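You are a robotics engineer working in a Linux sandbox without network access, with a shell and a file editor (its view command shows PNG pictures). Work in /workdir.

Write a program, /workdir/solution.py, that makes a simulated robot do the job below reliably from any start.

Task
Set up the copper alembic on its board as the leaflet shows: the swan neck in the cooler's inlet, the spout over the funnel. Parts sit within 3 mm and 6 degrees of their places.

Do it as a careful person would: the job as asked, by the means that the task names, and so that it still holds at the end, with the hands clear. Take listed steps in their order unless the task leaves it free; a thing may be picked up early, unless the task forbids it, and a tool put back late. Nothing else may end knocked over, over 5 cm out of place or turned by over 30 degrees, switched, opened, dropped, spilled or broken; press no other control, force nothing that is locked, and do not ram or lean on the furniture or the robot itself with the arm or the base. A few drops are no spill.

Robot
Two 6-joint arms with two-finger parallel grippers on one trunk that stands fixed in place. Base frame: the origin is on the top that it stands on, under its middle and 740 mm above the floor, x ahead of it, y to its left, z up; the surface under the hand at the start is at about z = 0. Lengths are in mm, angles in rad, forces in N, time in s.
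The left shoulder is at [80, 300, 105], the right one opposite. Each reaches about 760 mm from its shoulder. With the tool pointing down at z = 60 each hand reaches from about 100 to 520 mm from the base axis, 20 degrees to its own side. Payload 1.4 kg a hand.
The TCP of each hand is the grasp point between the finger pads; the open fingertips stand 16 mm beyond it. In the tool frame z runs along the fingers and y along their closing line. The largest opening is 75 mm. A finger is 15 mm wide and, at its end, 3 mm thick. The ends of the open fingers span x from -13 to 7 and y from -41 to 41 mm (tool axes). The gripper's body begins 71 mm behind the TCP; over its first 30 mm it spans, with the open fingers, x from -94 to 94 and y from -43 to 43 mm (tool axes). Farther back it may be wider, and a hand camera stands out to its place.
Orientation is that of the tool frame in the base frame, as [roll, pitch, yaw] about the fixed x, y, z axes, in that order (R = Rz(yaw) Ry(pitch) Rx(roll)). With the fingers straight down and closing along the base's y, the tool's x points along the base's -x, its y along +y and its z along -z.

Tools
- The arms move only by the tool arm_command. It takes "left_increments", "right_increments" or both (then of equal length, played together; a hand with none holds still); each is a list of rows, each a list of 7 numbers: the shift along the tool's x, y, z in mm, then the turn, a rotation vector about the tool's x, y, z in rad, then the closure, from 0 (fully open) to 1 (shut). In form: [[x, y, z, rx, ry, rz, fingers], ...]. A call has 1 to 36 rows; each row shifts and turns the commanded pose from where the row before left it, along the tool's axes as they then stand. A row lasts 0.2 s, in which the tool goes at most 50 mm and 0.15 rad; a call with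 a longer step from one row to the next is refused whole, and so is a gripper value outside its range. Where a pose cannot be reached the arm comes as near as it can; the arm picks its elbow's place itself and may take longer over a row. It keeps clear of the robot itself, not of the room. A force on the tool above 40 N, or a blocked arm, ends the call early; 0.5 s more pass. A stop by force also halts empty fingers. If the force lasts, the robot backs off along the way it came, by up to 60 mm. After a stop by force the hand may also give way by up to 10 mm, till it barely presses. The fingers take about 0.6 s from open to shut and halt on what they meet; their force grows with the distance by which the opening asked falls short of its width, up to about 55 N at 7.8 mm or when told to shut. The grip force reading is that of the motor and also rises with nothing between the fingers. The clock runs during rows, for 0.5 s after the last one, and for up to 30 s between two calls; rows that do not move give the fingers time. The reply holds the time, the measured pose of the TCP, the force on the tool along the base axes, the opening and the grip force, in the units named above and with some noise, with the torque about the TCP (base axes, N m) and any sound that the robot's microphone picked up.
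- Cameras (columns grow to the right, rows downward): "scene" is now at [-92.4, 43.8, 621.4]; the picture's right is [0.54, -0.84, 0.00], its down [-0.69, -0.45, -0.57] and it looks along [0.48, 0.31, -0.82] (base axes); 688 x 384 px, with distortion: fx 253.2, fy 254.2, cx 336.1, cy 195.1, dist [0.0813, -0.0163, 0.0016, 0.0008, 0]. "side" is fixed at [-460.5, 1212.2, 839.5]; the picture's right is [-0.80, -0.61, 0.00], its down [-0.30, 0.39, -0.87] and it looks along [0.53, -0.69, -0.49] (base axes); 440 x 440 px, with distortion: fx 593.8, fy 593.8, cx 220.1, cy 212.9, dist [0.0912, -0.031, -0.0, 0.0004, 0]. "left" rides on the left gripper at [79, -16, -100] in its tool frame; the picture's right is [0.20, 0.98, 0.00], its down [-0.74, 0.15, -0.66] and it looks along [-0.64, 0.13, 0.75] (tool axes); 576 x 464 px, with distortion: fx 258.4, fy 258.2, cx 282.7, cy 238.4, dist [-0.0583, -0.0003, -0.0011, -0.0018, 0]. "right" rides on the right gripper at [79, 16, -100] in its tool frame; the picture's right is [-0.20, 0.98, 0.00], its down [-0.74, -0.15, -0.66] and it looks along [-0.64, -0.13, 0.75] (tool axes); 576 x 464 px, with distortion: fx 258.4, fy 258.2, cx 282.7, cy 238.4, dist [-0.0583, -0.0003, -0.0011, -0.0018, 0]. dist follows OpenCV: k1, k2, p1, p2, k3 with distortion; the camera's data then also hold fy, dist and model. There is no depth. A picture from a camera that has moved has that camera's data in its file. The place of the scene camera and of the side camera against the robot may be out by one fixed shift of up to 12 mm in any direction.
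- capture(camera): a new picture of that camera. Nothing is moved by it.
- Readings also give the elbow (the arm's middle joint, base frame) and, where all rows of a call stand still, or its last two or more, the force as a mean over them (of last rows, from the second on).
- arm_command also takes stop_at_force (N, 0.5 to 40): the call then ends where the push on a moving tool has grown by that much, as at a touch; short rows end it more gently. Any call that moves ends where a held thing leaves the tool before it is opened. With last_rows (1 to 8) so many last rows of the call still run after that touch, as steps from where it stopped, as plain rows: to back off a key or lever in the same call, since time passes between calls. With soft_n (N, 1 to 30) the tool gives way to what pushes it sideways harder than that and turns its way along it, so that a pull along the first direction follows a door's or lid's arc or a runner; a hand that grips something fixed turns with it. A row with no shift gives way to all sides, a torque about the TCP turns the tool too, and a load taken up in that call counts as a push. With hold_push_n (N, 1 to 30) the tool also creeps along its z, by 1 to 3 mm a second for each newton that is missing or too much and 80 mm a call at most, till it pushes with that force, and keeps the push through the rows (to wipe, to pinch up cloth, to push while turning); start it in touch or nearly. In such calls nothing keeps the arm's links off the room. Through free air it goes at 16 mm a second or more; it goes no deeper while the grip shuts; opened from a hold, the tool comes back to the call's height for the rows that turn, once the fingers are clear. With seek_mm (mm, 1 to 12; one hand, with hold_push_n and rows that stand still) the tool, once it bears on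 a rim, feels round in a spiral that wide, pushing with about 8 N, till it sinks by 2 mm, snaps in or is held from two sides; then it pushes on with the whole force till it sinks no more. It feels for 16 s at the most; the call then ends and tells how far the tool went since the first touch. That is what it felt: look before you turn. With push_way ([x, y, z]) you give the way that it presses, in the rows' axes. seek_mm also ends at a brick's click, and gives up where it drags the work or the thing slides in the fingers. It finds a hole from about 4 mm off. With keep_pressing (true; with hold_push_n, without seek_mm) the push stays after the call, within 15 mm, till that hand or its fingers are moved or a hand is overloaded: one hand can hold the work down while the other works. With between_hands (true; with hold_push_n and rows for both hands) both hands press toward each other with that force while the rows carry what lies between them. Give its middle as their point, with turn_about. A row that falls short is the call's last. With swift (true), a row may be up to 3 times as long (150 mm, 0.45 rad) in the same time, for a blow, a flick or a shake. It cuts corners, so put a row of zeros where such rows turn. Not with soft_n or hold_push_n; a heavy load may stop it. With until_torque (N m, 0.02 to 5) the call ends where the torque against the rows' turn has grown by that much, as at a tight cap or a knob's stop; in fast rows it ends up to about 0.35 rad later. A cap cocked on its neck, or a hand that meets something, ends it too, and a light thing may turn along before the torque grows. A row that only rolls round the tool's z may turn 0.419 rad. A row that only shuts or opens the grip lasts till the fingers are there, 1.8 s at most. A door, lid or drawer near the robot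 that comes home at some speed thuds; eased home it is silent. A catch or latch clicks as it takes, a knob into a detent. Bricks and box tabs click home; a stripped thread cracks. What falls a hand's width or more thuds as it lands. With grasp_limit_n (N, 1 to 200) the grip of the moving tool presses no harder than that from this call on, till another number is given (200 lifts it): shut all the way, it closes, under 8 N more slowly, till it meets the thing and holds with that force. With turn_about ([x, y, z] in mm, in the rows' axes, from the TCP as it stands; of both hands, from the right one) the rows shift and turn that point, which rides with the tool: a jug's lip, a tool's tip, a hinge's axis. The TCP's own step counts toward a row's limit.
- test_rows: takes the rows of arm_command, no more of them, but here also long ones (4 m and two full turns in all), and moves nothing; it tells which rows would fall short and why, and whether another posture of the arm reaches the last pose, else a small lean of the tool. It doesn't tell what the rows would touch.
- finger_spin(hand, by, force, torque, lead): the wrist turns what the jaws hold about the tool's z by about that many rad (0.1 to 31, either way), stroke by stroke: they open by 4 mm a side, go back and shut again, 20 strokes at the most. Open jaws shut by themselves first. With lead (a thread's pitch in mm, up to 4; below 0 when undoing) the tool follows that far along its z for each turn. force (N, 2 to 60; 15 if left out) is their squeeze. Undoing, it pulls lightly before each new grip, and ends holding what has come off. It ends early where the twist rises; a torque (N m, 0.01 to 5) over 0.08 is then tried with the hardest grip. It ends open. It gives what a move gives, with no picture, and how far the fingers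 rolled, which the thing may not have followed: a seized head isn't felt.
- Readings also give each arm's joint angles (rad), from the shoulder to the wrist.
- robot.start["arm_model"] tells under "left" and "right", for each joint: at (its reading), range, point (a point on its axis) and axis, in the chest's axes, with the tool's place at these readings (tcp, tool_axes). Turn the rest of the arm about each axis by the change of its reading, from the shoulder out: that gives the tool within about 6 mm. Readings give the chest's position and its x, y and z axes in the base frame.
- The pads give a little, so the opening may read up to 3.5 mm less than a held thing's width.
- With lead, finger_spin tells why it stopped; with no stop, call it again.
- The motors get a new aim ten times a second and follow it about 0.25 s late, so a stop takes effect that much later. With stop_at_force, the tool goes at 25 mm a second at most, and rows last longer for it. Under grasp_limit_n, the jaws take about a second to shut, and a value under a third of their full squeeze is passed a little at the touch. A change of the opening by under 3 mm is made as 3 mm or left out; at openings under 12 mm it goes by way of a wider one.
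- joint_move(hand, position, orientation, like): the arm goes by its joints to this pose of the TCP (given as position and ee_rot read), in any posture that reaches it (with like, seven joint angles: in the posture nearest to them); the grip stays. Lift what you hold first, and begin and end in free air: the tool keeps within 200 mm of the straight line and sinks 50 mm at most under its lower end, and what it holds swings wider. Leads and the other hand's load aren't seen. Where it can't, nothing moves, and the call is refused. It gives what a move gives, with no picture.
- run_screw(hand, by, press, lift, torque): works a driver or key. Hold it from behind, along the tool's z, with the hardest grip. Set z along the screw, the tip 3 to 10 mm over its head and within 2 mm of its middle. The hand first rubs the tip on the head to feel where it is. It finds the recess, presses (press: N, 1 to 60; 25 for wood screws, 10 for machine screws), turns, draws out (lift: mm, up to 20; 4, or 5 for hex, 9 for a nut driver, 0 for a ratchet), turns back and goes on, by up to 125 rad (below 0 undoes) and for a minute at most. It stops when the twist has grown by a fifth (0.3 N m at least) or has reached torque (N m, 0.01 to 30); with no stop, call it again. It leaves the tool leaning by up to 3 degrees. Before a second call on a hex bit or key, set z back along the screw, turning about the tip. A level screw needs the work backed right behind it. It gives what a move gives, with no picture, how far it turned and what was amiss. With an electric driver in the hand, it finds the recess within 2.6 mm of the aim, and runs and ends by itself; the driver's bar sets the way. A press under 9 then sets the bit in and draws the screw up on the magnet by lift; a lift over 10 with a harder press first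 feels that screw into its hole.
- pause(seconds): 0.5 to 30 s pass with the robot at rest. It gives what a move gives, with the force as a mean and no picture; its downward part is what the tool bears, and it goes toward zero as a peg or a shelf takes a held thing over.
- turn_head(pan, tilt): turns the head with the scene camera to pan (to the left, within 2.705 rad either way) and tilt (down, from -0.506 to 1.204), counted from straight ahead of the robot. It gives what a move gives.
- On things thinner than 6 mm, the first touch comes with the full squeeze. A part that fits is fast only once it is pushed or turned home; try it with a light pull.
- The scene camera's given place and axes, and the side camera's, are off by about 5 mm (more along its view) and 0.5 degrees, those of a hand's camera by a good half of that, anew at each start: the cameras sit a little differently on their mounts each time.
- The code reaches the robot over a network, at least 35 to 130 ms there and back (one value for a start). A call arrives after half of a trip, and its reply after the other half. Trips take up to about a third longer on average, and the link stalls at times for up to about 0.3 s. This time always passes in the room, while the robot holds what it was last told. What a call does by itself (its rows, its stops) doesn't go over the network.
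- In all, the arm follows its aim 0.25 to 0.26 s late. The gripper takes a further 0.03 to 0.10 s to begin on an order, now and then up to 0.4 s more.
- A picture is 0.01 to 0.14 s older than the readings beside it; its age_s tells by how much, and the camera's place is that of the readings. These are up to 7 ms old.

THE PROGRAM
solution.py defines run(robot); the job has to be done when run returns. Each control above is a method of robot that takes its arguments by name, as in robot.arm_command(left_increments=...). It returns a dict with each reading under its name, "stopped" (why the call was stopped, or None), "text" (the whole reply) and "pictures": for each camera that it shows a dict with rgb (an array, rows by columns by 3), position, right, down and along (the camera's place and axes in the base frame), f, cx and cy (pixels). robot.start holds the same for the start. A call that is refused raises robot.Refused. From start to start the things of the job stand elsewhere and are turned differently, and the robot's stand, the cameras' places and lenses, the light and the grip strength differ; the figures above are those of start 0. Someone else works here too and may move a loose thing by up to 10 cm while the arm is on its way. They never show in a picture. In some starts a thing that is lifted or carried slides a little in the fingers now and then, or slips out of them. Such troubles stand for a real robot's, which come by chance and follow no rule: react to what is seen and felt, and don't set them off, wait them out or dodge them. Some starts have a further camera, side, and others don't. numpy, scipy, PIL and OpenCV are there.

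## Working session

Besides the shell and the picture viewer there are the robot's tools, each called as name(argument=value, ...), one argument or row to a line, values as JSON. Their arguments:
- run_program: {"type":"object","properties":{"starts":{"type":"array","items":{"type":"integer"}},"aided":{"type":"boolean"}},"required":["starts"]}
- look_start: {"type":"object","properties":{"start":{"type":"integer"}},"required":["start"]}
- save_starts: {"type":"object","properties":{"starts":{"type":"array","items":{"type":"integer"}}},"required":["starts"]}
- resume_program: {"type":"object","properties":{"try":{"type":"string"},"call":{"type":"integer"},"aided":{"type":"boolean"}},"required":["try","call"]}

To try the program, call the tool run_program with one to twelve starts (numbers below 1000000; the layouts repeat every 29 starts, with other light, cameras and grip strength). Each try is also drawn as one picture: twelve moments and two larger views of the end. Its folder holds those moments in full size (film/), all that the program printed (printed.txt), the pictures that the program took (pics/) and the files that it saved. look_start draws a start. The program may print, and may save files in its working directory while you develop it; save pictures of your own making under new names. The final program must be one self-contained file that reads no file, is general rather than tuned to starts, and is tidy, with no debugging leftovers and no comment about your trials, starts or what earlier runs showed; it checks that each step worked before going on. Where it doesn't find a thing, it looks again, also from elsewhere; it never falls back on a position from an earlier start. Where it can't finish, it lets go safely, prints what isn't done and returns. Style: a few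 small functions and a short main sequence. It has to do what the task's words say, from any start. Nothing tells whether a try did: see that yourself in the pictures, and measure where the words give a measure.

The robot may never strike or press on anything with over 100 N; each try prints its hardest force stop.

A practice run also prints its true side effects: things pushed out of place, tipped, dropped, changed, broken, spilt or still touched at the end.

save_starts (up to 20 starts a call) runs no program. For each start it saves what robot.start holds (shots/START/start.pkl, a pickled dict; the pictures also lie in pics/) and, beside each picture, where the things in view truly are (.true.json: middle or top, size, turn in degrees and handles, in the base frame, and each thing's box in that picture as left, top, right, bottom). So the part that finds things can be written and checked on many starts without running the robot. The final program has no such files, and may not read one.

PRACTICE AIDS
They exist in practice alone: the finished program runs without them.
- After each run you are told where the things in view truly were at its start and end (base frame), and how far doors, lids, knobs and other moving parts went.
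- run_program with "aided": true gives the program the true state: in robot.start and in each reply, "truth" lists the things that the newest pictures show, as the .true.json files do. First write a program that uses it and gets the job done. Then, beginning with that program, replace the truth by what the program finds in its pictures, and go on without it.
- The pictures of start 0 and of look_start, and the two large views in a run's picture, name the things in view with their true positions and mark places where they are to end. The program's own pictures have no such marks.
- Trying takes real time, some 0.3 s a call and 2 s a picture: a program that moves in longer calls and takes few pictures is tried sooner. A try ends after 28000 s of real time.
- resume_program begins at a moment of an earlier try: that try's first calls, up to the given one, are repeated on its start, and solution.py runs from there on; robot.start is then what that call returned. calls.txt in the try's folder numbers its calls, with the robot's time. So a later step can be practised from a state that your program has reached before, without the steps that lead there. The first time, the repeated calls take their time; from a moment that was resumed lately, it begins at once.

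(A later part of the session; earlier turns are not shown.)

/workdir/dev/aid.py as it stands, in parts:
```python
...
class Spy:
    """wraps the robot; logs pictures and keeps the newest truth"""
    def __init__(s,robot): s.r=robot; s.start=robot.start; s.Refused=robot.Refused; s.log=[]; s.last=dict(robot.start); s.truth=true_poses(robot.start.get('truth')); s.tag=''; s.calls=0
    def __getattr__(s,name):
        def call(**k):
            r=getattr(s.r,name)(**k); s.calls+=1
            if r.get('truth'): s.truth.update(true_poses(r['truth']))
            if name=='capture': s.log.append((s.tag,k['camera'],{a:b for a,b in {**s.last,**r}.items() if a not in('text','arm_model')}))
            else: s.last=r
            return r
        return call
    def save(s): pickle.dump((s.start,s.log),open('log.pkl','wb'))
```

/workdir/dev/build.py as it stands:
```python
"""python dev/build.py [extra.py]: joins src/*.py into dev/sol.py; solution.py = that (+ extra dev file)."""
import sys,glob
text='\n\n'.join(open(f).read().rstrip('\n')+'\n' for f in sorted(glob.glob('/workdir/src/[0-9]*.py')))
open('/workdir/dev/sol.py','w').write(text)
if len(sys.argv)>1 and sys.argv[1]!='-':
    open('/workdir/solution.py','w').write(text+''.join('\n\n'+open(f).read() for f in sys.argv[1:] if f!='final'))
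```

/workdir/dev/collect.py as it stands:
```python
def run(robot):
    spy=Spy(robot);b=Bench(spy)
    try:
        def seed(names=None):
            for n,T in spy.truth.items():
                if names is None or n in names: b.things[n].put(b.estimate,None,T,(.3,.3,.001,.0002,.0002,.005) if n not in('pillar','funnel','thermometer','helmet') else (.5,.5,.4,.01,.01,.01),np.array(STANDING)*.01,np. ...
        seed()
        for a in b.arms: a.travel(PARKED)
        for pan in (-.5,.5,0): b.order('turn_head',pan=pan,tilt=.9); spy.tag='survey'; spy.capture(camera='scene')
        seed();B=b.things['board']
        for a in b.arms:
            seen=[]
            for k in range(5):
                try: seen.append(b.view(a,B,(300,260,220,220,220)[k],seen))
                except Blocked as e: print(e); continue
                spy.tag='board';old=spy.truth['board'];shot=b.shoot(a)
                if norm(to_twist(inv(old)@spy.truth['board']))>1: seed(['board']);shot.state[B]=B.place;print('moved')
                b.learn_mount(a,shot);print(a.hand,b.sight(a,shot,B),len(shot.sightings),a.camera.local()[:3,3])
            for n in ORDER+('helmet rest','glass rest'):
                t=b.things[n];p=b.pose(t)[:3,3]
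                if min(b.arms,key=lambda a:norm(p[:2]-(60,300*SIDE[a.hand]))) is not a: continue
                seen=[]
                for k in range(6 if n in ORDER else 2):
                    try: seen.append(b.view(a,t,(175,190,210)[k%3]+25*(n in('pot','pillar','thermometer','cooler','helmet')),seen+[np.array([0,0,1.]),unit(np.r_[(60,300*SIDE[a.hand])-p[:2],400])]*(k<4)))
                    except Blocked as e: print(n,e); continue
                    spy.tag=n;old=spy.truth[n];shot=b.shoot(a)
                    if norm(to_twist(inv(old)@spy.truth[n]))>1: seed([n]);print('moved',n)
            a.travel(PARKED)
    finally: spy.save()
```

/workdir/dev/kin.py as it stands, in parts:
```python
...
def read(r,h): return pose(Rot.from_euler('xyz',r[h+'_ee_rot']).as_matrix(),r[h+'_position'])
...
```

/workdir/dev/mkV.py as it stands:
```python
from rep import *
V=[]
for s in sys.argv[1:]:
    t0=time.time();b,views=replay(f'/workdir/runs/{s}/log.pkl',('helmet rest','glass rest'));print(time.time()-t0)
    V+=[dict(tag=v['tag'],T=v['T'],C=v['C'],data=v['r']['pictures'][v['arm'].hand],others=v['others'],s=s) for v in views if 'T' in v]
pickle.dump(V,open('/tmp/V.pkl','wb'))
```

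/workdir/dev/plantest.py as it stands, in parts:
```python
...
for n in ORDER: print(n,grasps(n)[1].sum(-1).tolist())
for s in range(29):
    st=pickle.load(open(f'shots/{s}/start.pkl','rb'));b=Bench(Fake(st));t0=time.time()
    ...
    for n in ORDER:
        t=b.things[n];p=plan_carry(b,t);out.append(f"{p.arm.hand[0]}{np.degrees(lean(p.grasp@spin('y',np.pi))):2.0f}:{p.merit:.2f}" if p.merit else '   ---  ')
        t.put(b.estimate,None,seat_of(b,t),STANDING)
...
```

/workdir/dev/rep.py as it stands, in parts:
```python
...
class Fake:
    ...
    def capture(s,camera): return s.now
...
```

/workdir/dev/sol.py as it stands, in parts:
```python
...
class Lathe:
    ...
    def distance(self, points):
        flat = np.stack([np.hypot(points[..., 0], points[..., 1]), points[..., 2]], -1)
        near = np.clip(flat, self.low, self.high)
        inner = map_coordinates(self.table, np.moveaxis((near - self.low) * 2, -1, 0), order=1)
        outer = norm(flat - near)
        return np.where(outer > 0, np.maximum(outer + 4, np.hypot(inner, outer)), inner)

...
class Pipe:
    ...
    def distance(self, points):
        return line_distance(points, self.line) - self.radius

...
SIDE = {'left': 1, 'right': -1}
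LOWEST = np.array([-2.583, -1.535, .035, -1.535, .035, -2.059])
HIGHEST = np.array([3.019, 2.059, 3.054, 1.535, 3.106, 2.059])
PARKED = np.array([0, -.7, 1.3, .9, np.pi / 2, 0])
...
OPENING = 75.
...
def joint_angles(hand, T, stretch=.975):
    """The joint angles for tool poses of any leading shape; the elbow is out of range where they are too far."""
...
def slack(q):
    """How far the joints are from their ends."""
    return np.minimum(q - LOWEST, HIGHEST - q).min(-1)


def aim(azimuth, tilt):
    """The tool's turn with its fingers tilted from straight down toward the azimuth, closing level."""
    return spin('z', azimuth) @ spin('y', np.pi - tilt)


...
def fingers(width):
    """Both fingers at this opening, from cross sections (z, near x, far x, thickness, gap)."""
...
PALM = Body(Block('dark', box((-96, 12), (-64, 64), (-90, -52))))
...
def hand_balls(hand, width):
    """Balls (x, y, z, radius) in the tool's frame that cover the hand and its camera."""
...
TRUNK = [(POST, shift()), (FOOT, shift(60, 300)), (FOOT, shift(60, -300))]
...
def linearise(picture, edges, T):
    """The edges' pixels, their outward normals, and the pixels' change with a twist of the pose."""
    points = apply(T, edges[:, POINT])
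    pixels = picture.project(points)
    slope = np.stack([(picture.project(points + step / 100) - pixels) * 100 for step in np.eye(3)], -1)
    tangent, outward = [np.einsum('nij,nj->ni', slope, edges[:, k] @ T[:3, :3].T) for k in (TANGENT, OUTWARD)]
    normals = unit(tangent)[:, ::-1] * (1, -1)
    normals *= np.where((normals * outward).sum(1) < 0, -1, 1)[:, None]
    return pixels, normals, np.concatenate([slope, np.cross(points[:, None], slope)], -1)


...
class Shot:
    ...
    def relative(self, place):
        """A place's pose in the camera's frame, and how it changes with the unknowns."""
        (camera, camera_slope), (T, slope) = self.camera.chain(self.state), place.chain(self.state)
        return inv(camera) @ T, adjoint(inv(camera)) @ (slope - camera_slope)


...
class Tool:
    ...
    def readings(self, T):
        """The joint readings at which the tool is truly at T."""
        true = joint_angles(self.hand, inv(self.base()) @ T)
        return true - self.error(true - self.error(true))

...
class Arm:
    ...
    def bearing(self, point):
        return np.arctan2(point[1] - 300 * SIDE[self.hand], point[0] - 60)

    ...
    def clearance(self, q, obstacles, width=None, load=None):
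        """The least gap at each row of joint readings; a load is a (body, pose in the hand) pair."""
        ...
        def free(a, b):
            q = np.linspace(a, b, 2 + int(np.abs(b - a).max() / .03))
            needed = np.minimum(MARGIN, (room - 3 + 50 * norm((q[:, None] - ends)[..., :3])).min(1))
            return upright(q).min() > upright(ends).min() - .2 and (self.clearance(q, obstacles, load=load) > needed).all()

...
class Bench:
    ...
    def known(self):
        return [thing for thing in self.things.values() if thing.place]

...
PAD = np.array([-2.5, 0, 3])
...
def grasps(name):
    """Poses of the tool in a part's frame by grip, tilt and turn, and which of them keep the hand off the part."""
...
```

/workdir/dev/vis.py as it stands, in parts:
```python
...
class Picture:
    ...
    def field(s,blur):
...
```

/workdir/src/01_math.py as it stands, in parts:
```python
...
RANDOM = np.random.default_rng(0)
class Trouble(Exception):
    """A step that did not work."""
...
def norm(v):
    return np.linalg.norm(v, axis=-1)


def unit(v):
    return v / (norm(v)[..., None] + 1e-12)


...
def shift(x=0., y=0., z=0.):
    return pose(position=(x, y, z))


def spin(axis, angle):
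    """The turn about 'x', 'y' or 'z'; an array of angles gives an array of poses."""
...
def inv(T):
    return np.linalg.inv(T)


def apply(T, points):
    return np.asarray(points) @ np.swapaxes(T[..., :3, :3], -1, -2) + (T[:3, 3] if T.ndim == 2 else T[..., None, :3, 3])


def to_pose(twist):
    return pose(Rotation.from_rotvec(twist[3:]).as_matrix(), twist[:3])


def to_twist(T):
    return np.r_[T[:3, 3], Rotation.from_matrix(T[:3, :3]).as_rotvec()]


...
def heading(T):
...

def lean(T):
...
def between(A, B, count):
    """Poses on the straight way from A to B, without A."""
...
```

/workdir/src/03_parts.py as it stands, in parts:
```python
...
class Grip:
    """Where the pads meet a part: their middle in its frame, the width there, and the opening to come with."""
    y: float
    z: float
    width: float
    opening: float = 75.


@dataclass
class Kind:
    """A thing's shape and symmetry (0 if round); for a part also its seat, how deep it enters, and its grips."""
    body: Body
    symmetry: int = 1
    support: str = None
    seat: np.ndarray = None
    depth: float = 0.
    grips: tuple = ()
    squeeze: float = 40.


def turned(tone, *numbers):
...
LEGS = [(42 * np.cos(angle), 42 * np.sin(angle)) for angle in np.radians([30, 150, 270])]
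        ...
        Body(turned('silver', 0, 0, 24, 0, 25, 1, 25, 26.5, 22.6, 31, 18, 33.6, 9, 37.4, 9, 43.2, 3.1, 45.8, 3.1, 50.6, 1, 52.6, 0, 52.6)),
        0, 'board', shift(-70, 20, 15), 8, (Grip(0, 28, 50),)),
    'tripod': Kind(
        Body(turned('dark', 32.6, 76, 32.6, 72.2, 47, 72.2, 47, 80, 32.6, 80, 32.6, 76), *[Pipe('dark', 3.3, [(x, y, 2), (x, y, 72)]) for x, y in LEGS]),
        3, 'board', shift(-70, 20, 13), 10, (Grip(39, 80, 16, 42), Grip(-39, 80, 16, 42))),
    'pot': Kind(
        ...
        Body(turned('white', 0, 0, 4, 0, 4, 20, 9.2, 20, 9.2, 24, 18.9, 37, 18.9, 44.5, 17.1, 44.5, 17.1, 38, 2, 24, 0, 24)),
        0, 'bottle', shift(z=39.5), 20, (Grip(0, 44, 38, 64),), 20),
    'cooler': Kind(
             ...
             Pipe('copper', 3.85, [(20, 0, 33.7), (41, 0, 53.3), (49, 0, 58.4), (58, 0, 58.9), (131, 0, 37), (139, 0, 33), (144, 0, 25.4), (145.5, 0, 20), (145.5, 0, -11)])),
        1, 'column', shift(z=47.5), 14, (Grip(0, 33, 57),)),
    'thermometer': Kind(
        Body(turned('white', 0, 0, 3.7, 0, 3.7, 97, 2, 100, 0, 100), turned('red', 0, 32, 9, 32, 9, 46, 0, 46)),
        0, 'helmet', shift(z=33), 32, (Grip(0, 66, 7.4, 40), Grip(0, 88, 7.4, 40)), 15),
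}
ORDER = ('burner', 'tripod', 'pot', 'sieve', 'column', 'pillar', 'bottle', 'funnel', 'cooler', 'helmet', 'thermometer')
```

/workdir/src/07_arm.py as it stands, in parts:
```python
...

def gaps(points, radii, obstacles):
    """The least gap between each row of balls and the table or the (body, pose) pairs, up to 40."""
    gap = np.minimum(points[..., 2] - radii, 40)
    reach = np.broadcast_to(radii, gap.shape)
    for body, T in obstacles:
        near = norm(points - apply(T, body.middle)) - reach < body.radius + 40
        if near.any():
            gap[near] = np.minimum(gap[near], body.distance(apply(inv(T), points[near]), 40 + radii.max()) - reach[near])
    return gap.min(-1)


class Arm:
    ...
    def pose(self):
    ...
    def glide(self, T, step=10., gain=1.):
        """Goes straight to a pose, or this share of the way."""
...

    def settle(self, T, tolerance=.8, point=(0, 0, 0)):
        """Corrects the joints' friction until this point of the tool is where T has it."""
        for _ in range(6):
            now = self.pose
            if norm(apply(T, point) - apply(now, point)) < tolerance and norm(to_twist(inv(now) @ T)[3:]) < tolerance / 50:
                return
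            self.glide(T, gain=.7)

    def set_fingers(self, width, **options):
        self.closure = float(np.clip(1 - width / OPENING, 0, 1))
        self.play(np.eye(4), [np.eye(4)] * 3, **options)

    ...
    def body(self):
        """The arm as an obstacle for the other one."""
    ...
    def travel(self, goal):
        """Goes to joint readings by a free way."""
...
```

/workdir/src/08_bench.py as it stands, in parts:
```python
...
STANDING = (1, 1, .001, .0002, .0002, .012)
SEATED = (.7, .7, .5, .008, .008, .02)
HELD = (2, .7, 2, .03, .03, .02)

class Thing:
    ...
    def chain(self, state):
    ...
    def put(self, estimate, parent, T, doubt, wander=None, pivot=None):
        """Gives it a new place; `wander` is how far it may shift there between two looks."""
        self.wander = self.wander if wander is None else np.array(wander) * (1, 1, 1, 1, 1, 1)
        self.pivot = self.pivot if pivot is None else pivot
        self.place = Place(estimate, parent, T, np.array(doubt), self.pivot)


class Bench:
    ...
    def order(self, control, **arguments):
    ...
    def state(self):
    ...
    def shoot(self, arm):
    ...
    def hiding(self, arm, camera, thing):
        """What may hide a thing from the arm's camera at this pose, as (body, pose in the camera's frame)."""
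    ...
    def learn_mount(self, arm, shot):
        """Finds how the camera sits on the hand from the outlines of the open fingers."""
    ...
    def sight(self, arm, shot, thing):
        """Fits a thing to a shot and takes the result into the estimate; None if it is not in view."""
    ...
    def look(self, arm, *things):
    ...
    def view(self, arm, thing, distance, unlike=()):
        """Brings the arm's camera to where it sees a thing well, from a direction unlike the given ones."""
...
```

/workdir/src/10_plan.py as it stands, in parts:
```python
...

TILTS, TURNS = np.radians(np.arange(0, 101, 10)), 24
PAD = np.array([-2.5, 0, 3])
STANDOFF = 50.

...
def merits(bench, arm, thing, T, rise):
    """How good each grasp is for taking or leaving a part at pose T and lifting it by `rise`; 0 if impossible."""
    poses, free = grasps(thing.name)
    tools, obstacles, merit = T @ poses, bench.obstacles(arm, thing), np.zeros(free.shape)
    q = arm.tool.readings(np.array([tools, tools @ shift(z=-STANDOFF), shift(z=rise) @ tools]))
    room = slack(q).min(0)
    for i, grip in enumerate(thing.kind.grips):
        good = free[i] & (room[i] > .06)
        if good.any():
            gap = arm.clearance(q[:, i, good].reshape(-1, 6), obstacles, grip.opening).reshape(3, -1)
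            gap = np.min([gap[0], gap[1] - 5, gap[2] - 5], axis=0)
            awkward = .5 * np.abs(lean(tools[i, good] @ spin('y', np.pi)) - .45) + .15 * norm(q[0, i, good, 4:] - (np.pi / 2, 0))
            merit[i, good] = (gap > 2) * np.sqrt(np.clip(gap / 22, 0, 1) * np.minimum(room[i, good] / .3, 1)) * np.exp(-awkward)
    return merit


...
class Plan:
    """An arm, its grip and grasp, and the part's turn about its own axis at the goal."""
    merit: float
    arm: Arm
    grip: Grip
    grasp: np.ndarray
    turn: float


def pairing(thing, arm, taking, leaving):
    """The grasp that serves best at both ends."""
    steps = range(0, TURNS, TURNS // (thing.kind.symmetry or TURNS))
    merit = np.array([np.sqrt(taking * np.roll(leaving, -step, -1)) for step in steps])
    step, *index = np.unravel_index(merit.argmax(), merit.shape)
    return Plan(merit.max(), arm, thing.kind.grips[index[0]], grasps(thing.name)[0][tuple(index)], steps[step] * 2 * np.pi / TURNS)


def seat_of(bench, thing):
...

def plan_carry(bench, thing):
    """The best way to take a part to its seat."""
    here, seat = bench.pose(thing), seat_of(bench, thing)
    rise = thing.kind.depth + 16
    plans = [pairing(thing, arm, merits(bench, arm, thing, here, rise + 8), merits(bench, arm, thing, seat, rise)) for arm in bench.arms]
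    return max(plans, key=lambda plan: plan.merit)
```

```bash
cd /workdir; python - <<'E'
p='/workdir/src/03_parts.py';s=open(p).read()
s=s.replace("(Grip(0, 33, 57),))","(Grip(0, 33, 57), Grip(0, 69, 21, 44)), rest=shift(z=2.2) @ spin('y', -.1))").replace("(Grip(0, 66, 7.4, 40), Grip(0, 88, 7.4, 40)), 15)","(Grip(0, 51, 18, 44), Grip(0, 68, 7.4, 40)), 15, None)").replace("(Grip(0, 44, 38, 64),), 20)","(Grip(0, 44, 38, 64),), 20, None)")
s=s.replace("    squeeze: float = 40.\n","    squeeze: float = 40.\n    rest: np.ndarray = field(default_factory=shift)\n").replace("also its seat, how deep it enters, and its grips.","also its seat, how deep it enters, its grips,\n    and how it rests on the table (None if it cannot stand).")
open(p,'w').write(s)
p='/workdir/src/10_plan.py';s=open(p).read()
s=s.replace("np.radians(np.arange(0, 101, 10)), 24","np.radians(np.arange(-14, 99, 7)), 36").replace("STANDOFF = 50.","STANDOFF = 36.").replace("room[i] > .06","room[i] > .045")
a=s.index("def plan_carry")
s=s[:a]+'''def spare_spots(bench, thing, count):
    """Poses in which a part could stand free on the table, between the other things."""
    spread = np.array([bench.pose(other)[1, 3] for other in bench.known() if other.kind.support])
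    x, y = RANDOM.uniform(140, 480, 200), RANDOM.uniform(min(spread.min(), -250), max(spread.max(), 100), 200)
    poses = np.array([shift(*spot) for spot in zip(x, y)]) @ spin('z', RANDOM.uniform(-np.pi, np.pi, 200)) @ thing.kind.rest
    points = apply(poses, thing.body.skin * (1, 1, 0) + (0, 0, 40))
    obstacles = [(other.body, bench.pose(other)) for other in bench.known() if other is not thing] + TRUNK
    return poses[gaps(points - (0, 0, 25), np.zeros(1), obstacles, -np.inf) > 25][:count]


def plan_carry(bench, thing):
    """The best way to take a part to its seat, or else to a spot from which there is a good way."""
    def rated(T, rise):
        return [merits(bench, arm, thing, T, rise) for arm in bench.arms]

    def best(taking, leaving, goal):
        return max((pairing(thing, *both, goal) for both in zip(bench.arms, taking, leaving)), key=lambda plan: plan.merit)

    here, seat = rated(bench.pose(thing), thing.kind.depth + 14), rated(seat_of(bench, thing), thing.kind.depth + 8)
    plan = best(here, seat, None)
    if plan.merit < .35 and thing.kind.rest is not None:
        for spot in spare_spots(bench, thing, 25):
            there = rated(spot, 30)
            first = best(here, there, spot)
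            first.merit = .6 * np.sqrt(first.merit * best(there, seat, None).merit)
            plan = max(plan, first, key=lambda plan: plan.merit)
            if plan.merit > .38:
                break
    return plan
'''
s=s.replace("def pairing(thing, arm, taking, leaving):","def pairing(thing, arm, taking, leaving, spot):").replace("steps[step] * 2 * np.pi / TURNS)","steps[step] * 2 * np.pi / TURNS, spot)").replace("    turn: float\n","    turn: float\n    spot: np.ndarray\n").replace("and the part's turn about its own axis at the goal.","the part's turn about its own axis at the goal, and the spare spot if that is the goal.")
open(p,'w').write(s)
p='/workdir/src/07_arm.py';s=open(p).read()
s=s.replace("def gaps(points, radii, obstacles):","def gaps(points, radii, obstacles, table=0.):").replace("points[..., 2] - radii, 40","points[..., 2] - radii - table, 40")
open(p,'w').write(s)
E
python dev/build.py; sed -i 's/^for n in ORDER: print.*//; s/{p.merit:.2f}"/{p.merit:.2f}{chr(32 if p.spot is None else 42)}"/; s/   ---  /   ---   /' dev/plantest.py; export OMP_NUM_THREADS=1 OPENBLAS_NUM_THREADS=1; python dev/plantest.py
```

```text
 0 l 0:0.53  l28:0.85  l28:0.97  l28:0.73  l35:0.86  r35:0.90  l35:0.56  l21:0.67  l28:0.57  r28:0.39* l49:0.76  9s
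 1 l14:0.56  l28:0.88  l28:0.91  l28:0.76  l35:0.88  r28:0.94  l14:0.69  l21:0.66  r28:0.64  r42:0.63  l49:0.70  6s
 2 l 7:0.59  l28:0.85  l28:0.92  l35:0.64  l42:0.52  r28:0.97  r28:0.68  l21:0.71  l28:0.94  l56:0.66  l56:0.70  5s
 3 l21:0.60  l28:0.85  r28:0.97  l35:0.74  l63:0.44  r28:0.97  r28:0.63  r28:0.71  r28:0.94  r42:0.79  r49:0.72  6s
 4 r21:0.60  r28:0.89  r28:0.98  r28:0.76  r35:0.89  r28:0.97  r14:0.38* r28:0.73  r28:0.80  r35:0.44* r49:0.76  14s
 5 l21:0.58  l28:0.83  l28:0.94  l28:0.77  l35:0.82  r28:0.97  r28:0.65  l28:0.72  l28:0.90  l42:0.69  l49:0.76  6s
 6 r28:0.55  l28:0.88  r28:0.97  r28:0.77  l49:0.65  r28:0.97  r28:0.68  r28:0.73  r28:0.84  r49:0.65  r49:0.77  6s
 7 l21:0.57  l28:0.89  l28:0.97  l42:0.64  r42:0.73  r28:0.95  l 7:0.68  l28:0.73  r28:0.41* r21:0.50* l49:0.77  8s
 8 r14:0.58  r28:0.76  r42:0.73  r42:0.54  r42:0.59  r63:0.42  r28:0.65  r28:0.67  r42:0.44*    ---       ---    23s
 9 l14:0.57  l28:0.88  l28:0.94  l28:0.77  l35:0.89  l35:0.92  l14:0.68  l28:0.74  r21:0.51* r28:0.43* l49:0.77  6s
10 r14:0.55  r28:0.83  r28:0.96  r28:0.78  r35:0.89  r28:0.98  r21:0.47  r21:0.72  r28:0.51* r49:0.70  r49:0.75  6s
11 r14:0.55  r28:0.85  r28:0.97  r28:0.75  r35:0.88  r21:0.82  r14:0.67  r14:0.56  r35:0.51  r28:0.39* r49:0.64  9s
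12 r21:0.60  r28:0.83  r28:0.97  r28:0.77  r49:0.72  r35:0.91  r28:0.73  r28:0.71  r21:0.42* r42:0.72  r49:0.74  8s
13 l21:0.60  l28:0.83  l28:0.98  l35:0.74  l35:0.82  l28:0.89  l14:0.70  l21:0.73  l35:0.38  r28:0.43* r56:0.75  6s
14 r21:0.60  l28:0.88  l28:0.94  l35:0.71  r49:0.74  r28:0.97  r21:0.44* l28:0.72  r42:0.46  r49:0.71  l56:0.75  5s
15 r35:0.48  l28:0.89  r35:0.91  l42:0.68  l42:0.83  r28:0.94  r14:0.63  r28:0.66  r28:0.87  r56:0.70  r56:0.61  4s
16 r42:0.51  r28:0.85  r28:0.97  r42:0.68  r35:0.86  r28:0.97  r28:0.69  r28:0.74  r28:0.49* r28:0.39* r49:0.77  6s
17 r21:0.60  r28:0.85  l28:0.92  l28:0.73     ---    r28:0.97  r28:0.66  l35:0.67  r35:0.58  r56:0.71  l49:0.77  13s
18 l21:0.52  l28:0.87  l28:0.98  l28:0.71  l35:0.71  r28:0.97  l28:0.69  l28:0.74  r21:0.49* r21:0.44* l56:0.73  8s
19 r21:0.60  r28:0.86  r42:0.86  r28:0.77  l49:0.79  r28:0.97  r14:0.69  r28:0.70  r28:0.93  r 7:0.39* r49:0.73  7s
20 l14:0.58  l28:0.87  l28:0.97  l28:0.75  l35:0.80  r28:0.97  l28:0.69  l28:0.74  l28:0.66  l63:0.51  l56:0.75  7s
21 r14:0.57  r28:0.83  r35:0.89  r42:0.68  r42:0.79  r28:0.92  r14:0.65  r28:0.67  r28:0.91  r49:0.64  r63:0.70  6s
22 l14:0.56  l28:0.84  l28:0.92  l28:0.77  l35:0.86  r28:0.98  l28:0.69  l28:0.72  r28:0.91  r56:0.69  l49:0.77  6s
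23    ---    l28:0.89  l28:0.93  l28:0.76  l35:0.88  r28:0.98  l28:0.71  l28:0.74  r35:0.76  r28:0.48* l49:0.75  15s
24 r14:0.57  r28:0.82  r42:0.79  r49:0.54  r49:0.69  r42:0.70  r 7:0.64  r21:0.68  r28:0.36  r63:0.23*    ---    18s
25 r14:0.58  r21:0.81  r28:0.97  r28:0.75  r28:0.87  r35:0.91  r14:0.64  r28:0.73  r28:0.90  r42:0.77  r49:0.77  5s
26 r21:0.60  l28:0.83  l28:0.93  r35:0.74  l35:0.79  r28:0.97  r28:0.72  r28:0.73  r35:0.69  r14:0.40* l49:0.76  10s
27 l 7:0.49  l28:0.83  l35:0.89  l42:0.69  l49:0.73  r35:0.92  r28:0.70  r28:0.74  l35:0.76  r70:0.41  l63:0.71  6s
28 r42:0.44  l28:0.87  l28:0.97  l35:0.73  l42:0.74  r28:0.98  l14:0.50  l28:0.70  r28:0.97  l28:0.45* l49:0.75  8s
```

```bash
cd /workdir; cat > /tmp/a.py <<'E'
import sys; sys.path.insert(0,'/workdir/dev')
from rep import *
for R in (134,147):
 for z in (284,299):
  print('R',R,'z',z)
  for t in range(35,85,7):
    out=[]
    for az in (0,10,20,30,45,60):
        T=shift(60+R,-300,z)@aim(np.radians(az),np.radians(t))@shift(*-PAD)
        q=joint_angles('right',np.array([T,T@shift(z=-36),shift(z=40)@T]));m=np.minimum(q-LOWEST,HIGHEST-q)
        i=np.unravel_index(m.argmin(),m.shape);out.append(f'{m.min():5.2f}(p{i[0]}j{i[1]+1})')
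    print(t,*out)
E
python /tmp/a.py | head -24; python - <<'E'
s=open('/workdir/dev/plantest.py').read().replace('range(29)','(23,)').replace("    out=[]\n","""    t=b.things['burner'];a=b.arms[0];np.set_printoptions(precision=2)
    print(merits(b,a,t,b.pose(t),22).max(-1),merits(b,a,t,seat_of(b,t),16).max(-1))
    for o in b.known():
        if o is not t:
            pl=o.place;o.place=None;print(o.name,merits(b,a,t,b.pose(t),22).max().round(2),end='; ');o.place=pl
    break
""")
exec(s)
E
```

```text
R 134 z 284
35 -0.19(p1j4) -0.23(p1j4) -0.33(p1j4) -0.44(p1j4) -0.61(p1j4) -0.74(p1j4)
42 -0.09(p1j4) -0.21(p1j4) -0.41(p1j4) -0.57(p1j4) -0.73(p1j4) -0.84(p1j4)
49  0.02(p1j4) -0.54(p1j4) -0.70(p1j4) -0.78(p1j4) -0.87(p1j4) -0.93(p1j4)
56 -1.41(p1j4) -1.17(p1j4) -1.03(p1j4) -0.99(p1j4) -0.99(p1j4) -1.02(p1j4)
63 -1.40(p1j4) -1.32(p1j4) -1.20(p1j4) -1.13(p1j4) -1.08(p1j4) -1.09(p2j4)
70 -1.55(p2j4) -1.34(p1j4) -1.26(p1j4) -1.20(p1j4) -1.16(p2j4) -1.18(p2j4)
77 -1.56(p2j4) -1.47(p2j4) -1.36(p2j4) -1.30(p2j4) -1.26(p2j4) -1.26(p2j4)
84 -1.56(p2j4) -1.52(p2j4) -1.45(p2j4) -1.39(p2j4) -1.35(p2j4) -1.32(p2j4)
R 134 z 299
35 -0.24(p1j4) -0.29(p1j4) -0.39(p1j4) -0.51(p1j4) -0.68(p1j4) -0.81(p1j4)
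42 -0.13(p1j4) -0.26(p1j4) -0.47(p1j4) -0.63(p1j4) -0.79(p1j4) -0.91(p1j4)
49 -0.02(p1j4) -0.60(p1j4) -0.76(p1j4) -0.84(p1j4) -0.93(p1j4) -1.00(p1j4)
56 -1.46(p1j4) -1.22(p1j4) -1.09(p1j4) -1.05(p1j4) -1.05(p1j4) -1.08(p1j4)
63 -1.45(p1j4) -1.37(p1j4) -1.25(p1j4) -1.18(p1j4) -1.14(p1j4) -1.15(p2j4)
70 -1.60(p2j4) -1.39(p1j4) -1.32(p1j4) -1.25(p1j4) -1.21(p2j4) -1.24(p2j4)
77 -1.60(p2j4) -1.52(p2j4) -1.41(p2j4) -1.35(p2j4) -1.32(p2j4) -1.32(p2j4)
84 -1.61(p2j4) -1.57(p2j4) -1.50(p2j4) -1.45(p2j4) -1.40(p2j4) -1.38(p2j4)
R 147 z 284
35 -0.16(p1j4) -0.19(p1j4) -0.27(p1j4) -0.38(p1j4) -0.54(p1j4) -0.69(p1j4)
42 -0.05(p1j4) -0.13(p1j4) -0.29(p1j4) -0.45(p1j4) -0.64(p1j4) -0.78(p1j4)
49  0.06(p1j4) -0.19(p1j4) -0.46(p1j4) -0.62(p1j4) -0.77(p1j4) -0.87(p1j4)
56  0.16(p1j4) -0.76(p1j4) -0.80(p1j4) -0.84(p1j4) -0.90(p1j4) -0.96(p1j4)
63 -1.43(p1j4) -1.23(p1j4) -1.09(p1j4) -1.03(p1j4) -1.02(p1j4) -1.04(p1j4)
[[0. 0. 0. 0. 0. 0. 0. 0. 0. 0. 0. 0. 0. 0. 0. 0. 0.]] [[0.46 0.44 0.48 0.48 0.48 0.48 0.47 0.43 0.4  0.39 0.35 0.   0.   0.   0.   0.   0.  ]]
board 0.0; leaflet 0.56; other kit 0.76; helmet rest 0.0; glass rest 0.0; tripod 0.0; pot 0.0; sieve 0.0; column 0.0; pillar 0.0; bottle 0.0; funnel 0.0; cooler 0.0; helmet 0.0; thermometer 0.0; 
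```

```bash
cd /workdir; cat > src/10_plan.py <<'E'
# ---------------------------------------------------------------- choosing a grasp

TILTS, TURNS = np.radians(np.r_[-14:42:7, 42:63:3.5, 63:99:7]), 36
PAD = np.array([-2.5, 0, 3])


@dataclass
class Plan:
    """An arm, its grip and grasp, the part's turn about its own axis at the goal, and the spare spot if that is the goal."""
    merit: float
    arm: Arm
    grip: Grip
    grasp: np.ndarray
    turn: float
    spot: np.ndarray


def seat_of(bench, thing):
    return bench.pose(bench.things[thing.kind.support]) @ thing.kind.seat


class Grasps:
    """An arm's poses in a part's frame by grip, tilt and turn. One turn points straight from the arm to the seat."""

    def __init__(self, bench, arm, thing):
        self.bench, self.arm, self.thing, seat = bench, arm, thing, seat_of(bench, thing)
        turns = spin('z', arm.bearing(seat[:3, 3]) - heading(seat) + np.arange(TURNS) * 2 * np.pi / TURNS)
        self.poses = np.array([[turns @ shift(0, grip.y, grip.z) @ aim(0., tilt) @ shift(*-PAD) for tilt in TILTS] for grip in thing.kind.grips])
        self.free = np.ones(self.poses.shape[:3], bool)
        for i, grip in enumerate(thing.kind.grips):
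            for width, back in ((grip.width + 8, 0), (grip.opening, 0), (grip.opening, 14), (grip.opening, 28)):
                balls = hand_balls(arm.hand, round(width))
                points = apply(self.poses[i, :, :TURNS if thing.kind.symmetry else 1] @ shift(z=-back), balls[:, :3])
                self.free[i] &= (thing.body.distance(points, 36) - balls[:, 3]).min(-1) > 1

    def merits(self, T, rise, standoff):
        """How good each grasp is for taking or leaving the part at pose T; 0 if it is impossible."""
        tools, obstacles, merit = T @ self.poses, self.bench.obstacles(self.arm, self.thing), np.zeros(self.free.shape)
        q = self.arm.tool.readings(np.array([tools, tools @ shift(z=-standoff), shift(z=rise) @ tools]))
        room = slack(q).min(0)
        for i, grip in enumerate(self.thing.kind.grips):
            good = self.free[i] & (room[i] > .04)
            if good.any():
                gap = self.arm.clearance(q[:, i, good].reshape(-1, 6), obstacles, grip.opening).reshape(3, -1)
                gap = np.min([gap[0], gap[1] - 2, gap[2] - 2], axis=0)
                awkward = .5 * np.abs(lean(tools[i, good] @ spin('y', np.pi)) - .45) + .15 * norm(q[0, i, good, 4:] - (np.pi / 2, 0))
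                merit[i, good] = grip.merit * (gap > 2) * np.sqrt(np.clip(gap / 22, 0, 1) * np.minimum(room[i, good] / .3, 1)) * np.exp(-awkward)
        return merit

    def pairing(self, taking, leaving, spot):
        """The grasp that serves best at both ends."""
        steps = range(0, TURNS, TURNS // (self.thing.kind.symmetry or TURNS))
        merit = np.array([np.sqrt(taking * np.roll(leaving, -step, -1)) for step in steps])
        step, *index = np.unravel_index(merit.argmax(), merit.shape)
        return Plan(merit.max(), self.arm, self.thing.kind.grips[index[0]], self.poses[tuple(index)], steps[step] * 2 * np.pi / TURNS, spot)


def spare_spots(bench, thing):
    """Poses in which a part could stand free on the table, between the other things."""
    spread = [bench.pose(other)[1, 3] for other in bench.known() if other.kind.support] + [-250, 100]
    x, y = RANDOM.uniform(140, 480, 300), RANDOM.uniform(min(spread), max(spread), 300)
    poses = np.array([shift(*spot) for spot in zip(x, y)]) @ spin('z', RANDOM.uniform(-np.pi, np.pi, 300)) @ thing.kind.rest
    shadow = apply(poses, thing.body.skin) * (1, 1, 0) + (0, 0, 15)
    obstacles = [(other.body, bench.pose(other)) for other in bench.known() if other is not thing] + TRUNK
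    return poses[gaps(shadow, np.zeros(1), obstacles, -np.inf) > 28]


def plan_carry(bench, thing):
    """The best way to take a part to its seat, or else to a spot from which there is a good way."""
    choices, depth = [Grasps(bench, arm, thing) for arm in bench.arms], thing.kind.depth

    def rated(*where):
        return [grasps.merits(*where) for grasps in choices]

    def best(taking, leaving, spot=None):
        return max((grasps.pairing(*ends, spot) for grasps, *ends in zip(choices, taking, leaving)), key=lambda plan: plan.merit)

    here, seat = rated(bench.pose(thing), depth + 14, 45), rated(seat_of(bench, thing), depth + 7, 24)
    plan, bound = best(here, seat), .55 * (np.max(here) * np.max(seat)) ** .25
    for spot in spare_spots(bench, thing)[:30] if thing.kind.rest is not None else ():
        if plan.merit >= .8 * bound:
            break
        there = rated(spot, 30, 45)
        first = best(here, there, spot)
        first.merit = .55 * np.sqrt(first.merit * best(there, seat).merit)
        plan = max(plan, first, key=lambda plan: plan.merit)
    return plan
E
python - <<'E'
p='/workdir/src/03_parts.py';s=open(p).read()
s=s.replace("    opening: float = 75.\n","    opening: float = 75.\n    merit: float = 1.\n").replace("(Grip(0, 28, 50),)","(Grip(0, 28, 50, 70), Grip(0, 28, 50, 61, .5), Grip(0, 52.5, 18, 32, .25))")
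open(p,'w').write(s)
E
python dev/build.py; sed -i 's/for s in range(29):/for s in map(int,sys.argv[1:]) if sys.argv[1:] else range(29):/' dev/plantest.py; export OMP_NUM_THREADS=1 OPENBLAS_NUM_THREADS=1; python dev/plantest.py 8 23 24 0 4 21
```

```text
 8 r14:0.59  r28:0.80  r46:0.80  r49:0.63  r53:0.70  r63:0.50  r28:0.66  r28:0.68  r28:0.42* r53:0.41  r53:0.31  11s
23 l53:0.32  l28:0.89  l28:0.91  l28:0.80  l28:0.90  r28:0.98  l28:0.70  l28:0.74  r35:0.73  r21:0.44* l53:0.77  9s
24 r14:0.59  r28:0.82  r42:0.85  r49:0.61  r53:0.76  r42:0.74  r 7:0.65  r21:0.69  r28:0.44* r56:0.23* r60:0.62  29s
 0 l 7:0.53  l28:0.85  l28:0.97  l28:0.76  l28:0.89  r35:0.92  l35:0.55  l21:0.69  r46:0.70  r28:0.42* l49:0.78  13s
 4 r21:0.60  r28:0.89  r28:0.98  r28:0.80  r28:0.91  r28:0.97  r 7:0.36  r21:0.74  r28:0.81  r35:0.44* r53:0.77  15s
21 r14:0.59  r28:0.84  r35:0.92  r35:0.70  r42:0.83  r28:0.93  r 7:0.65  r28:0.68  r28:0.91  r49:0.70  r60:0.73  10s
```

```bash
cd /workdir
cat > src/11_handle.py <<'E'
# ---------------------------------------------------------------- taking a part and setting it down

class Missing(Trouble):
    """A thing is not where it was last seen."""


def nearby(bench, point, reach=170):
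    """The things near a point, the board first."""
    return [thing for thing in bench.known() if thing.body.distance(apply(inv(bench.pose(thing)), [point]), reach)[0] < reach]


def approach(bench, thing, plan):
    """Brings the open fingers round a part, looking at it on the way."""
    arm, planned = plan.arm, bench.pose(thing)

    def tool(back):
        return bench.pose(thing) @ plan.grasp @ shift(z=-back)

    arm.set_fingers(plan.grip.opening)
    arm.travel(arm.tool.readings(tool(45)))
    for back in (20, 0):
        if not bench.look(arm, thing)[thing] or norm((bench.pose(thing) - planned)[:3, 3]) > 8:
            raise Missing(thing)
        arm.glide(tool(back), 7)
        arm.settle(tool(back), .8, [PAD])


def take(bench, thing, plan):
    arm, pad = plan.arm, shift(*PAD)
    approach(bench, thing, plan)
    offset = to_twist(inv(arm.pose @ pad) @ bench.pose(thing) @ plan.grasp @ pad) * (1, 0, 1, 0, 1, 1)
    arm.set_fingers(0, grasp_limit_n=thing.kind.squeeze)
    if abs(arm.width + 1 - plan.grip.width) > 4.5:
        raise Trouble(f'the fingers missed the {thing.name}')
    thing.put(bench.estimate, arm.tool, pad @ to_pose(offset) @ inv(plan.grasp @ pad), HELD, SLIDING, plan.grasp @ pad)
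    arm.load = thing
    arm.glide(shift(z=thing.kind.depth + 14) @ arm.pose, 5)
    bench.look(arm, thing)


def lower(arm, T, points, depth):
    """Goes down to T in short steps till the load bears on something; returns the height that is left."""
    def height():
        return (apply(arm.pose, points) - apply(T, points))[:, 2].mean()

    left, lag = height(), 0.
    while lag < 3.5 and left > -4:
        step = 2 if left > depth - 2 or left < 3 else min(6, left - 1)
        arm.glide(shift(z=-step) @ between(arm.pose, shift(z=left) @ T, 2 if left > depth else 6)[0], 2)
        lag, left = max(0, .9 * lag + step - left + height()), height()
    arm.glide(shift(z=lag - 1) @ arm.pose)
    return left


def set_down(bench, arm, support, local, depth):
    """Steers the load to a pose on a support, or on the table, and lets it go there."""
    thing = arm.load

    def goal():
        return bench.pose(support) @ local if support else local

    def tool(height):
        return shift(z=height) @ goal() @ inv(thing.place.local())

    arm.travel(arm.over(tool(depth + 7)))
    for height in (depth + 7, depth + 3, depth + 2.5):
        bench.look(arm, *dict.fromkeys([bench.things['board'], support or thing, thing]))
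        points = apply(thing.place.local(), thing.kind.feet)
        arm.settle(tool(height), .5, points)
    lower(arm, tool(0), points, depth)
    bench.look(arm, *dict.fromkeys([bench.things['board'], support or thing, thing]))
    let_go(bench, arm, support)


def let_go(bench, arm, support):
    thing = arm.load
    local = inv(bench.pose(support)) @ bench.pose(thing) if support else bench.pose(thing)
    arm.set_fingers(min(OPENING, arm.width + 16))
    thing.put(bench.estimate, support, local, np.array(SEATED) * 2, SEATED, np.eye(4))
    arm.load = None
    arm.glide(arm.pose @ shift(z=-24), 6)
E
python - <<'E'
p='/workdir/src/07_arm.py';s=open(p).read()
a=s.index("    def settle");b=s.index("    def set_fingers")
s=s[:a]+'''    def settle(self, T, tolerance, points):
        """Corrects the joints' friction until these points of the tool are where T has them."""
        for _ in range(8):
            error = (apply(T, points) - apply(self.pose, points)) * (1, 1, .5)
            if norm(error).max() < tolerance and norm(to_twist(inv(self.pose) @ T)[3:]) < .015:
                return
            self.glide(T, 6, 1 if norm(error).max() > 6 else .7)

    def over(self, T):
        """Joint readings well above a pose; the tool leans if the wrist cannot keep it as it is."""
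        q = self.tool.readings(np.array([shift(z=height) @ T for height in (25, 15, 5, 0)]))
        q[:, 3] = np.clip(q[:, 3], q[:, 3] - .12, HIGHEST[3] - .04)
        return q[np.argmax(slack(q) > .03)]

'''+s[b:]
open(p,'w').write(s)
p='/workdir/src/08_bench.py';s=open(p).read()
s=s.replace("HELD = (2, .7, 2, .03, .03, .02)","HELD = (.8, .5, .8, .012, .025, .012)\nSLIDING = (2, .4, 2, .01, .04, .01)").replace("np.array(wander) * (1, 1, 1, 1, 1, 1)","np.array(wander)")
open(p,'w').write(s)
p='/workdir/src/03_parts.py';s=open(p).read()
s=s.replace("    rest: np.ndarray = field(default_factory=shift)\n","    rest: np.ndarray = field(default_factory=shift)\n    feet: tuple = ((0, 0, 0),)\n").replace("Grip(-39, 80, 16, 42))),","Grip(-39, 80, 16, 42)), feet=[(x, y, 0) for x, y in LEGS]),").replace("@ spin('y', -.1))","@ spin('y', -.1), feet=[(0, 0, 0), (145, 0, -13)])")
open(p,'w').write(s)
E
cat >> dev/aid.py <<'E'
def seed(b,spy,names=None,noise=0.):
    for n,T in spy.truth.items():
        if names is None or n in names:
            loose=n in('pillar','funnel','thermometer','helmet')
            b.things[n].put(b.estimate,None,T,np.array(STANDING) if not loose else (1,1,.7,.02,.02,.012),np.array(STANDING)*(.5 if n=='board' else 1),np.eye(4))
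def start_aided(spy,views=(300,240,220)):
    b=Bench(spy);seed(b,spy)
    for a in b.arms: a.travel(PARKED)
    for pan in (-.5,.5,0): b.order('turn_head',pan=pan,tilt=.9); spy.tag='survey'; spy.capture(camera='scene')
    seed(b,spy);B=b.things['board']
    for a in b.arms:
        seen=[]
        for d in views:
            try: seen.append(b.view(a,B,d,seen))
            except Blocked as e: print(e); continue
            spy.tag='board';old=spy.truth['board'];shot=b.shoot(a)
            if norm(to_twist(inv(old)@spy.truth['board']))>1: seed(b,spy,['board']);shot.state[B]=B.place;print('board moved')
            b.learn_mount(a,shot);b.sight(a,shot,B)
        a.travel(PARKED)
    return b
E
cat > dev/show.py <<'E'
def run(robot):
    spy=Spy(robot);rec=[]
    try:
        b=start_aided(spy)
        for n in ORDER:
            t=b.things[n]
            try:
                for attempt in range(2):
                    here=b.pose(t);G=[Grasps(b,a,t) for a in b.arms];M=[g.merits(here,t.kind.depth+14,45) for g in G]
                    plan=max((g.pairing(m,m,None) for g,m in zip(G,M)),key=lambda p:p.merit);a=plan.arm;o=[x for x in b.arms if x is not a][0];spy.tag='take '+n
                    try: take(b,t,plan);break
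                    except Missing: print('missing',n);seed(b,spy,[n]);a.travel(PARKED)
                else: continue
                print(n,a.hand,'width %.1f'%a.width,'inhand',to_twist(t.place.local()@plan.grasp)*(1,1,1,57,57,57))
                side=SIDE[a.hand];done=0
                for k in range(3000):
                    T=shift(RANDOM.uniform(250,400),side*RANDOM.uniform(-40,120),RANDOM.uniform(250,380))@aim(-side*RANDOM.uniform(0,1.3),RANDOM.uniform(.6,1.3))
                    q=a.tool.readings(T)
                    if slack(q)<.1 or a.clearance(q[None],b.obstacles(a,t),load=(t.body,t.place.local()))[0]<35: continue
                    a.travel(q);break
                P=b.pose(t);c=apply(P,t.body.middle*(1,1,.6));mount=o.camera.local();seen=[]
                for want in (.05,-.5,-.25):
                    N=3000;d=RANDOM.uniform(130,175,N)+t.body.radius*.5
                    poses=aim(side*RANDOM.uniform(0,1.9,N),RANDOM.uniform(.3,2,N))@spin('z',RANDOM.uniform(-2,2,N));poses[:,:3,3]=c-np.einsum('nij,nj->ni',poses[:,:3,:3],apply(mount,d[:,None]*unit(np.array([0,-.5,1]))))
                    q=o.tool.readings(poses);ok=np.flatnonzero(slack(q)>.08);ok=ok[o.clearance(q[ok],b.obstacles(o))>25]
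                    if not len(ok): print('no view');continue
                    e=unit(apply(inv(P),(poses[ok]@mount)[:,:3,3])-t.body.middle*(1,1,.3));i=ok[np.argmin(abs(e[:,2]-want)+(.4*abs(e[:,0]) if n=='helmet' else 0))]
                    o.travel(q[i]);spy.tag='show '+n;shot=b.shoot(o);T,J=shot.relative(t)
                    rec.append(dict(tag=n,T=T,C=J@b.estimate.covariance@J.T,data=spy.log[-1][2]['pictures'][o.hand],others=[(x,inv(o.camera.chain(shot.state)[0])@a.pose) for x in (fingers(round(a.width)),PALM)]+b.hiding(o,np.eye(4),t)[:2]))
                o.travel(PARKED);spy.tag='back '+n
                set_down(b,a,None,here,{'pillar':14,'funnel':20,'thermometer':32,'helmet':14}.get(n,0))
                a.travel(PARKED);spy.capture(camera='scene');print('  back',to_twist(inv(here)@spy.truth[n])[:3])
            except Trouble as e:
                print(n,repr(e));break
    finally: spy.save();pickle.dump([dict(r,others=[]) for r in rec],open('rec.pkl','wb'))
E
python dev/build.py dev/aid.py dev/show.py; python -c "import solution"
```

```text
(no output)
```

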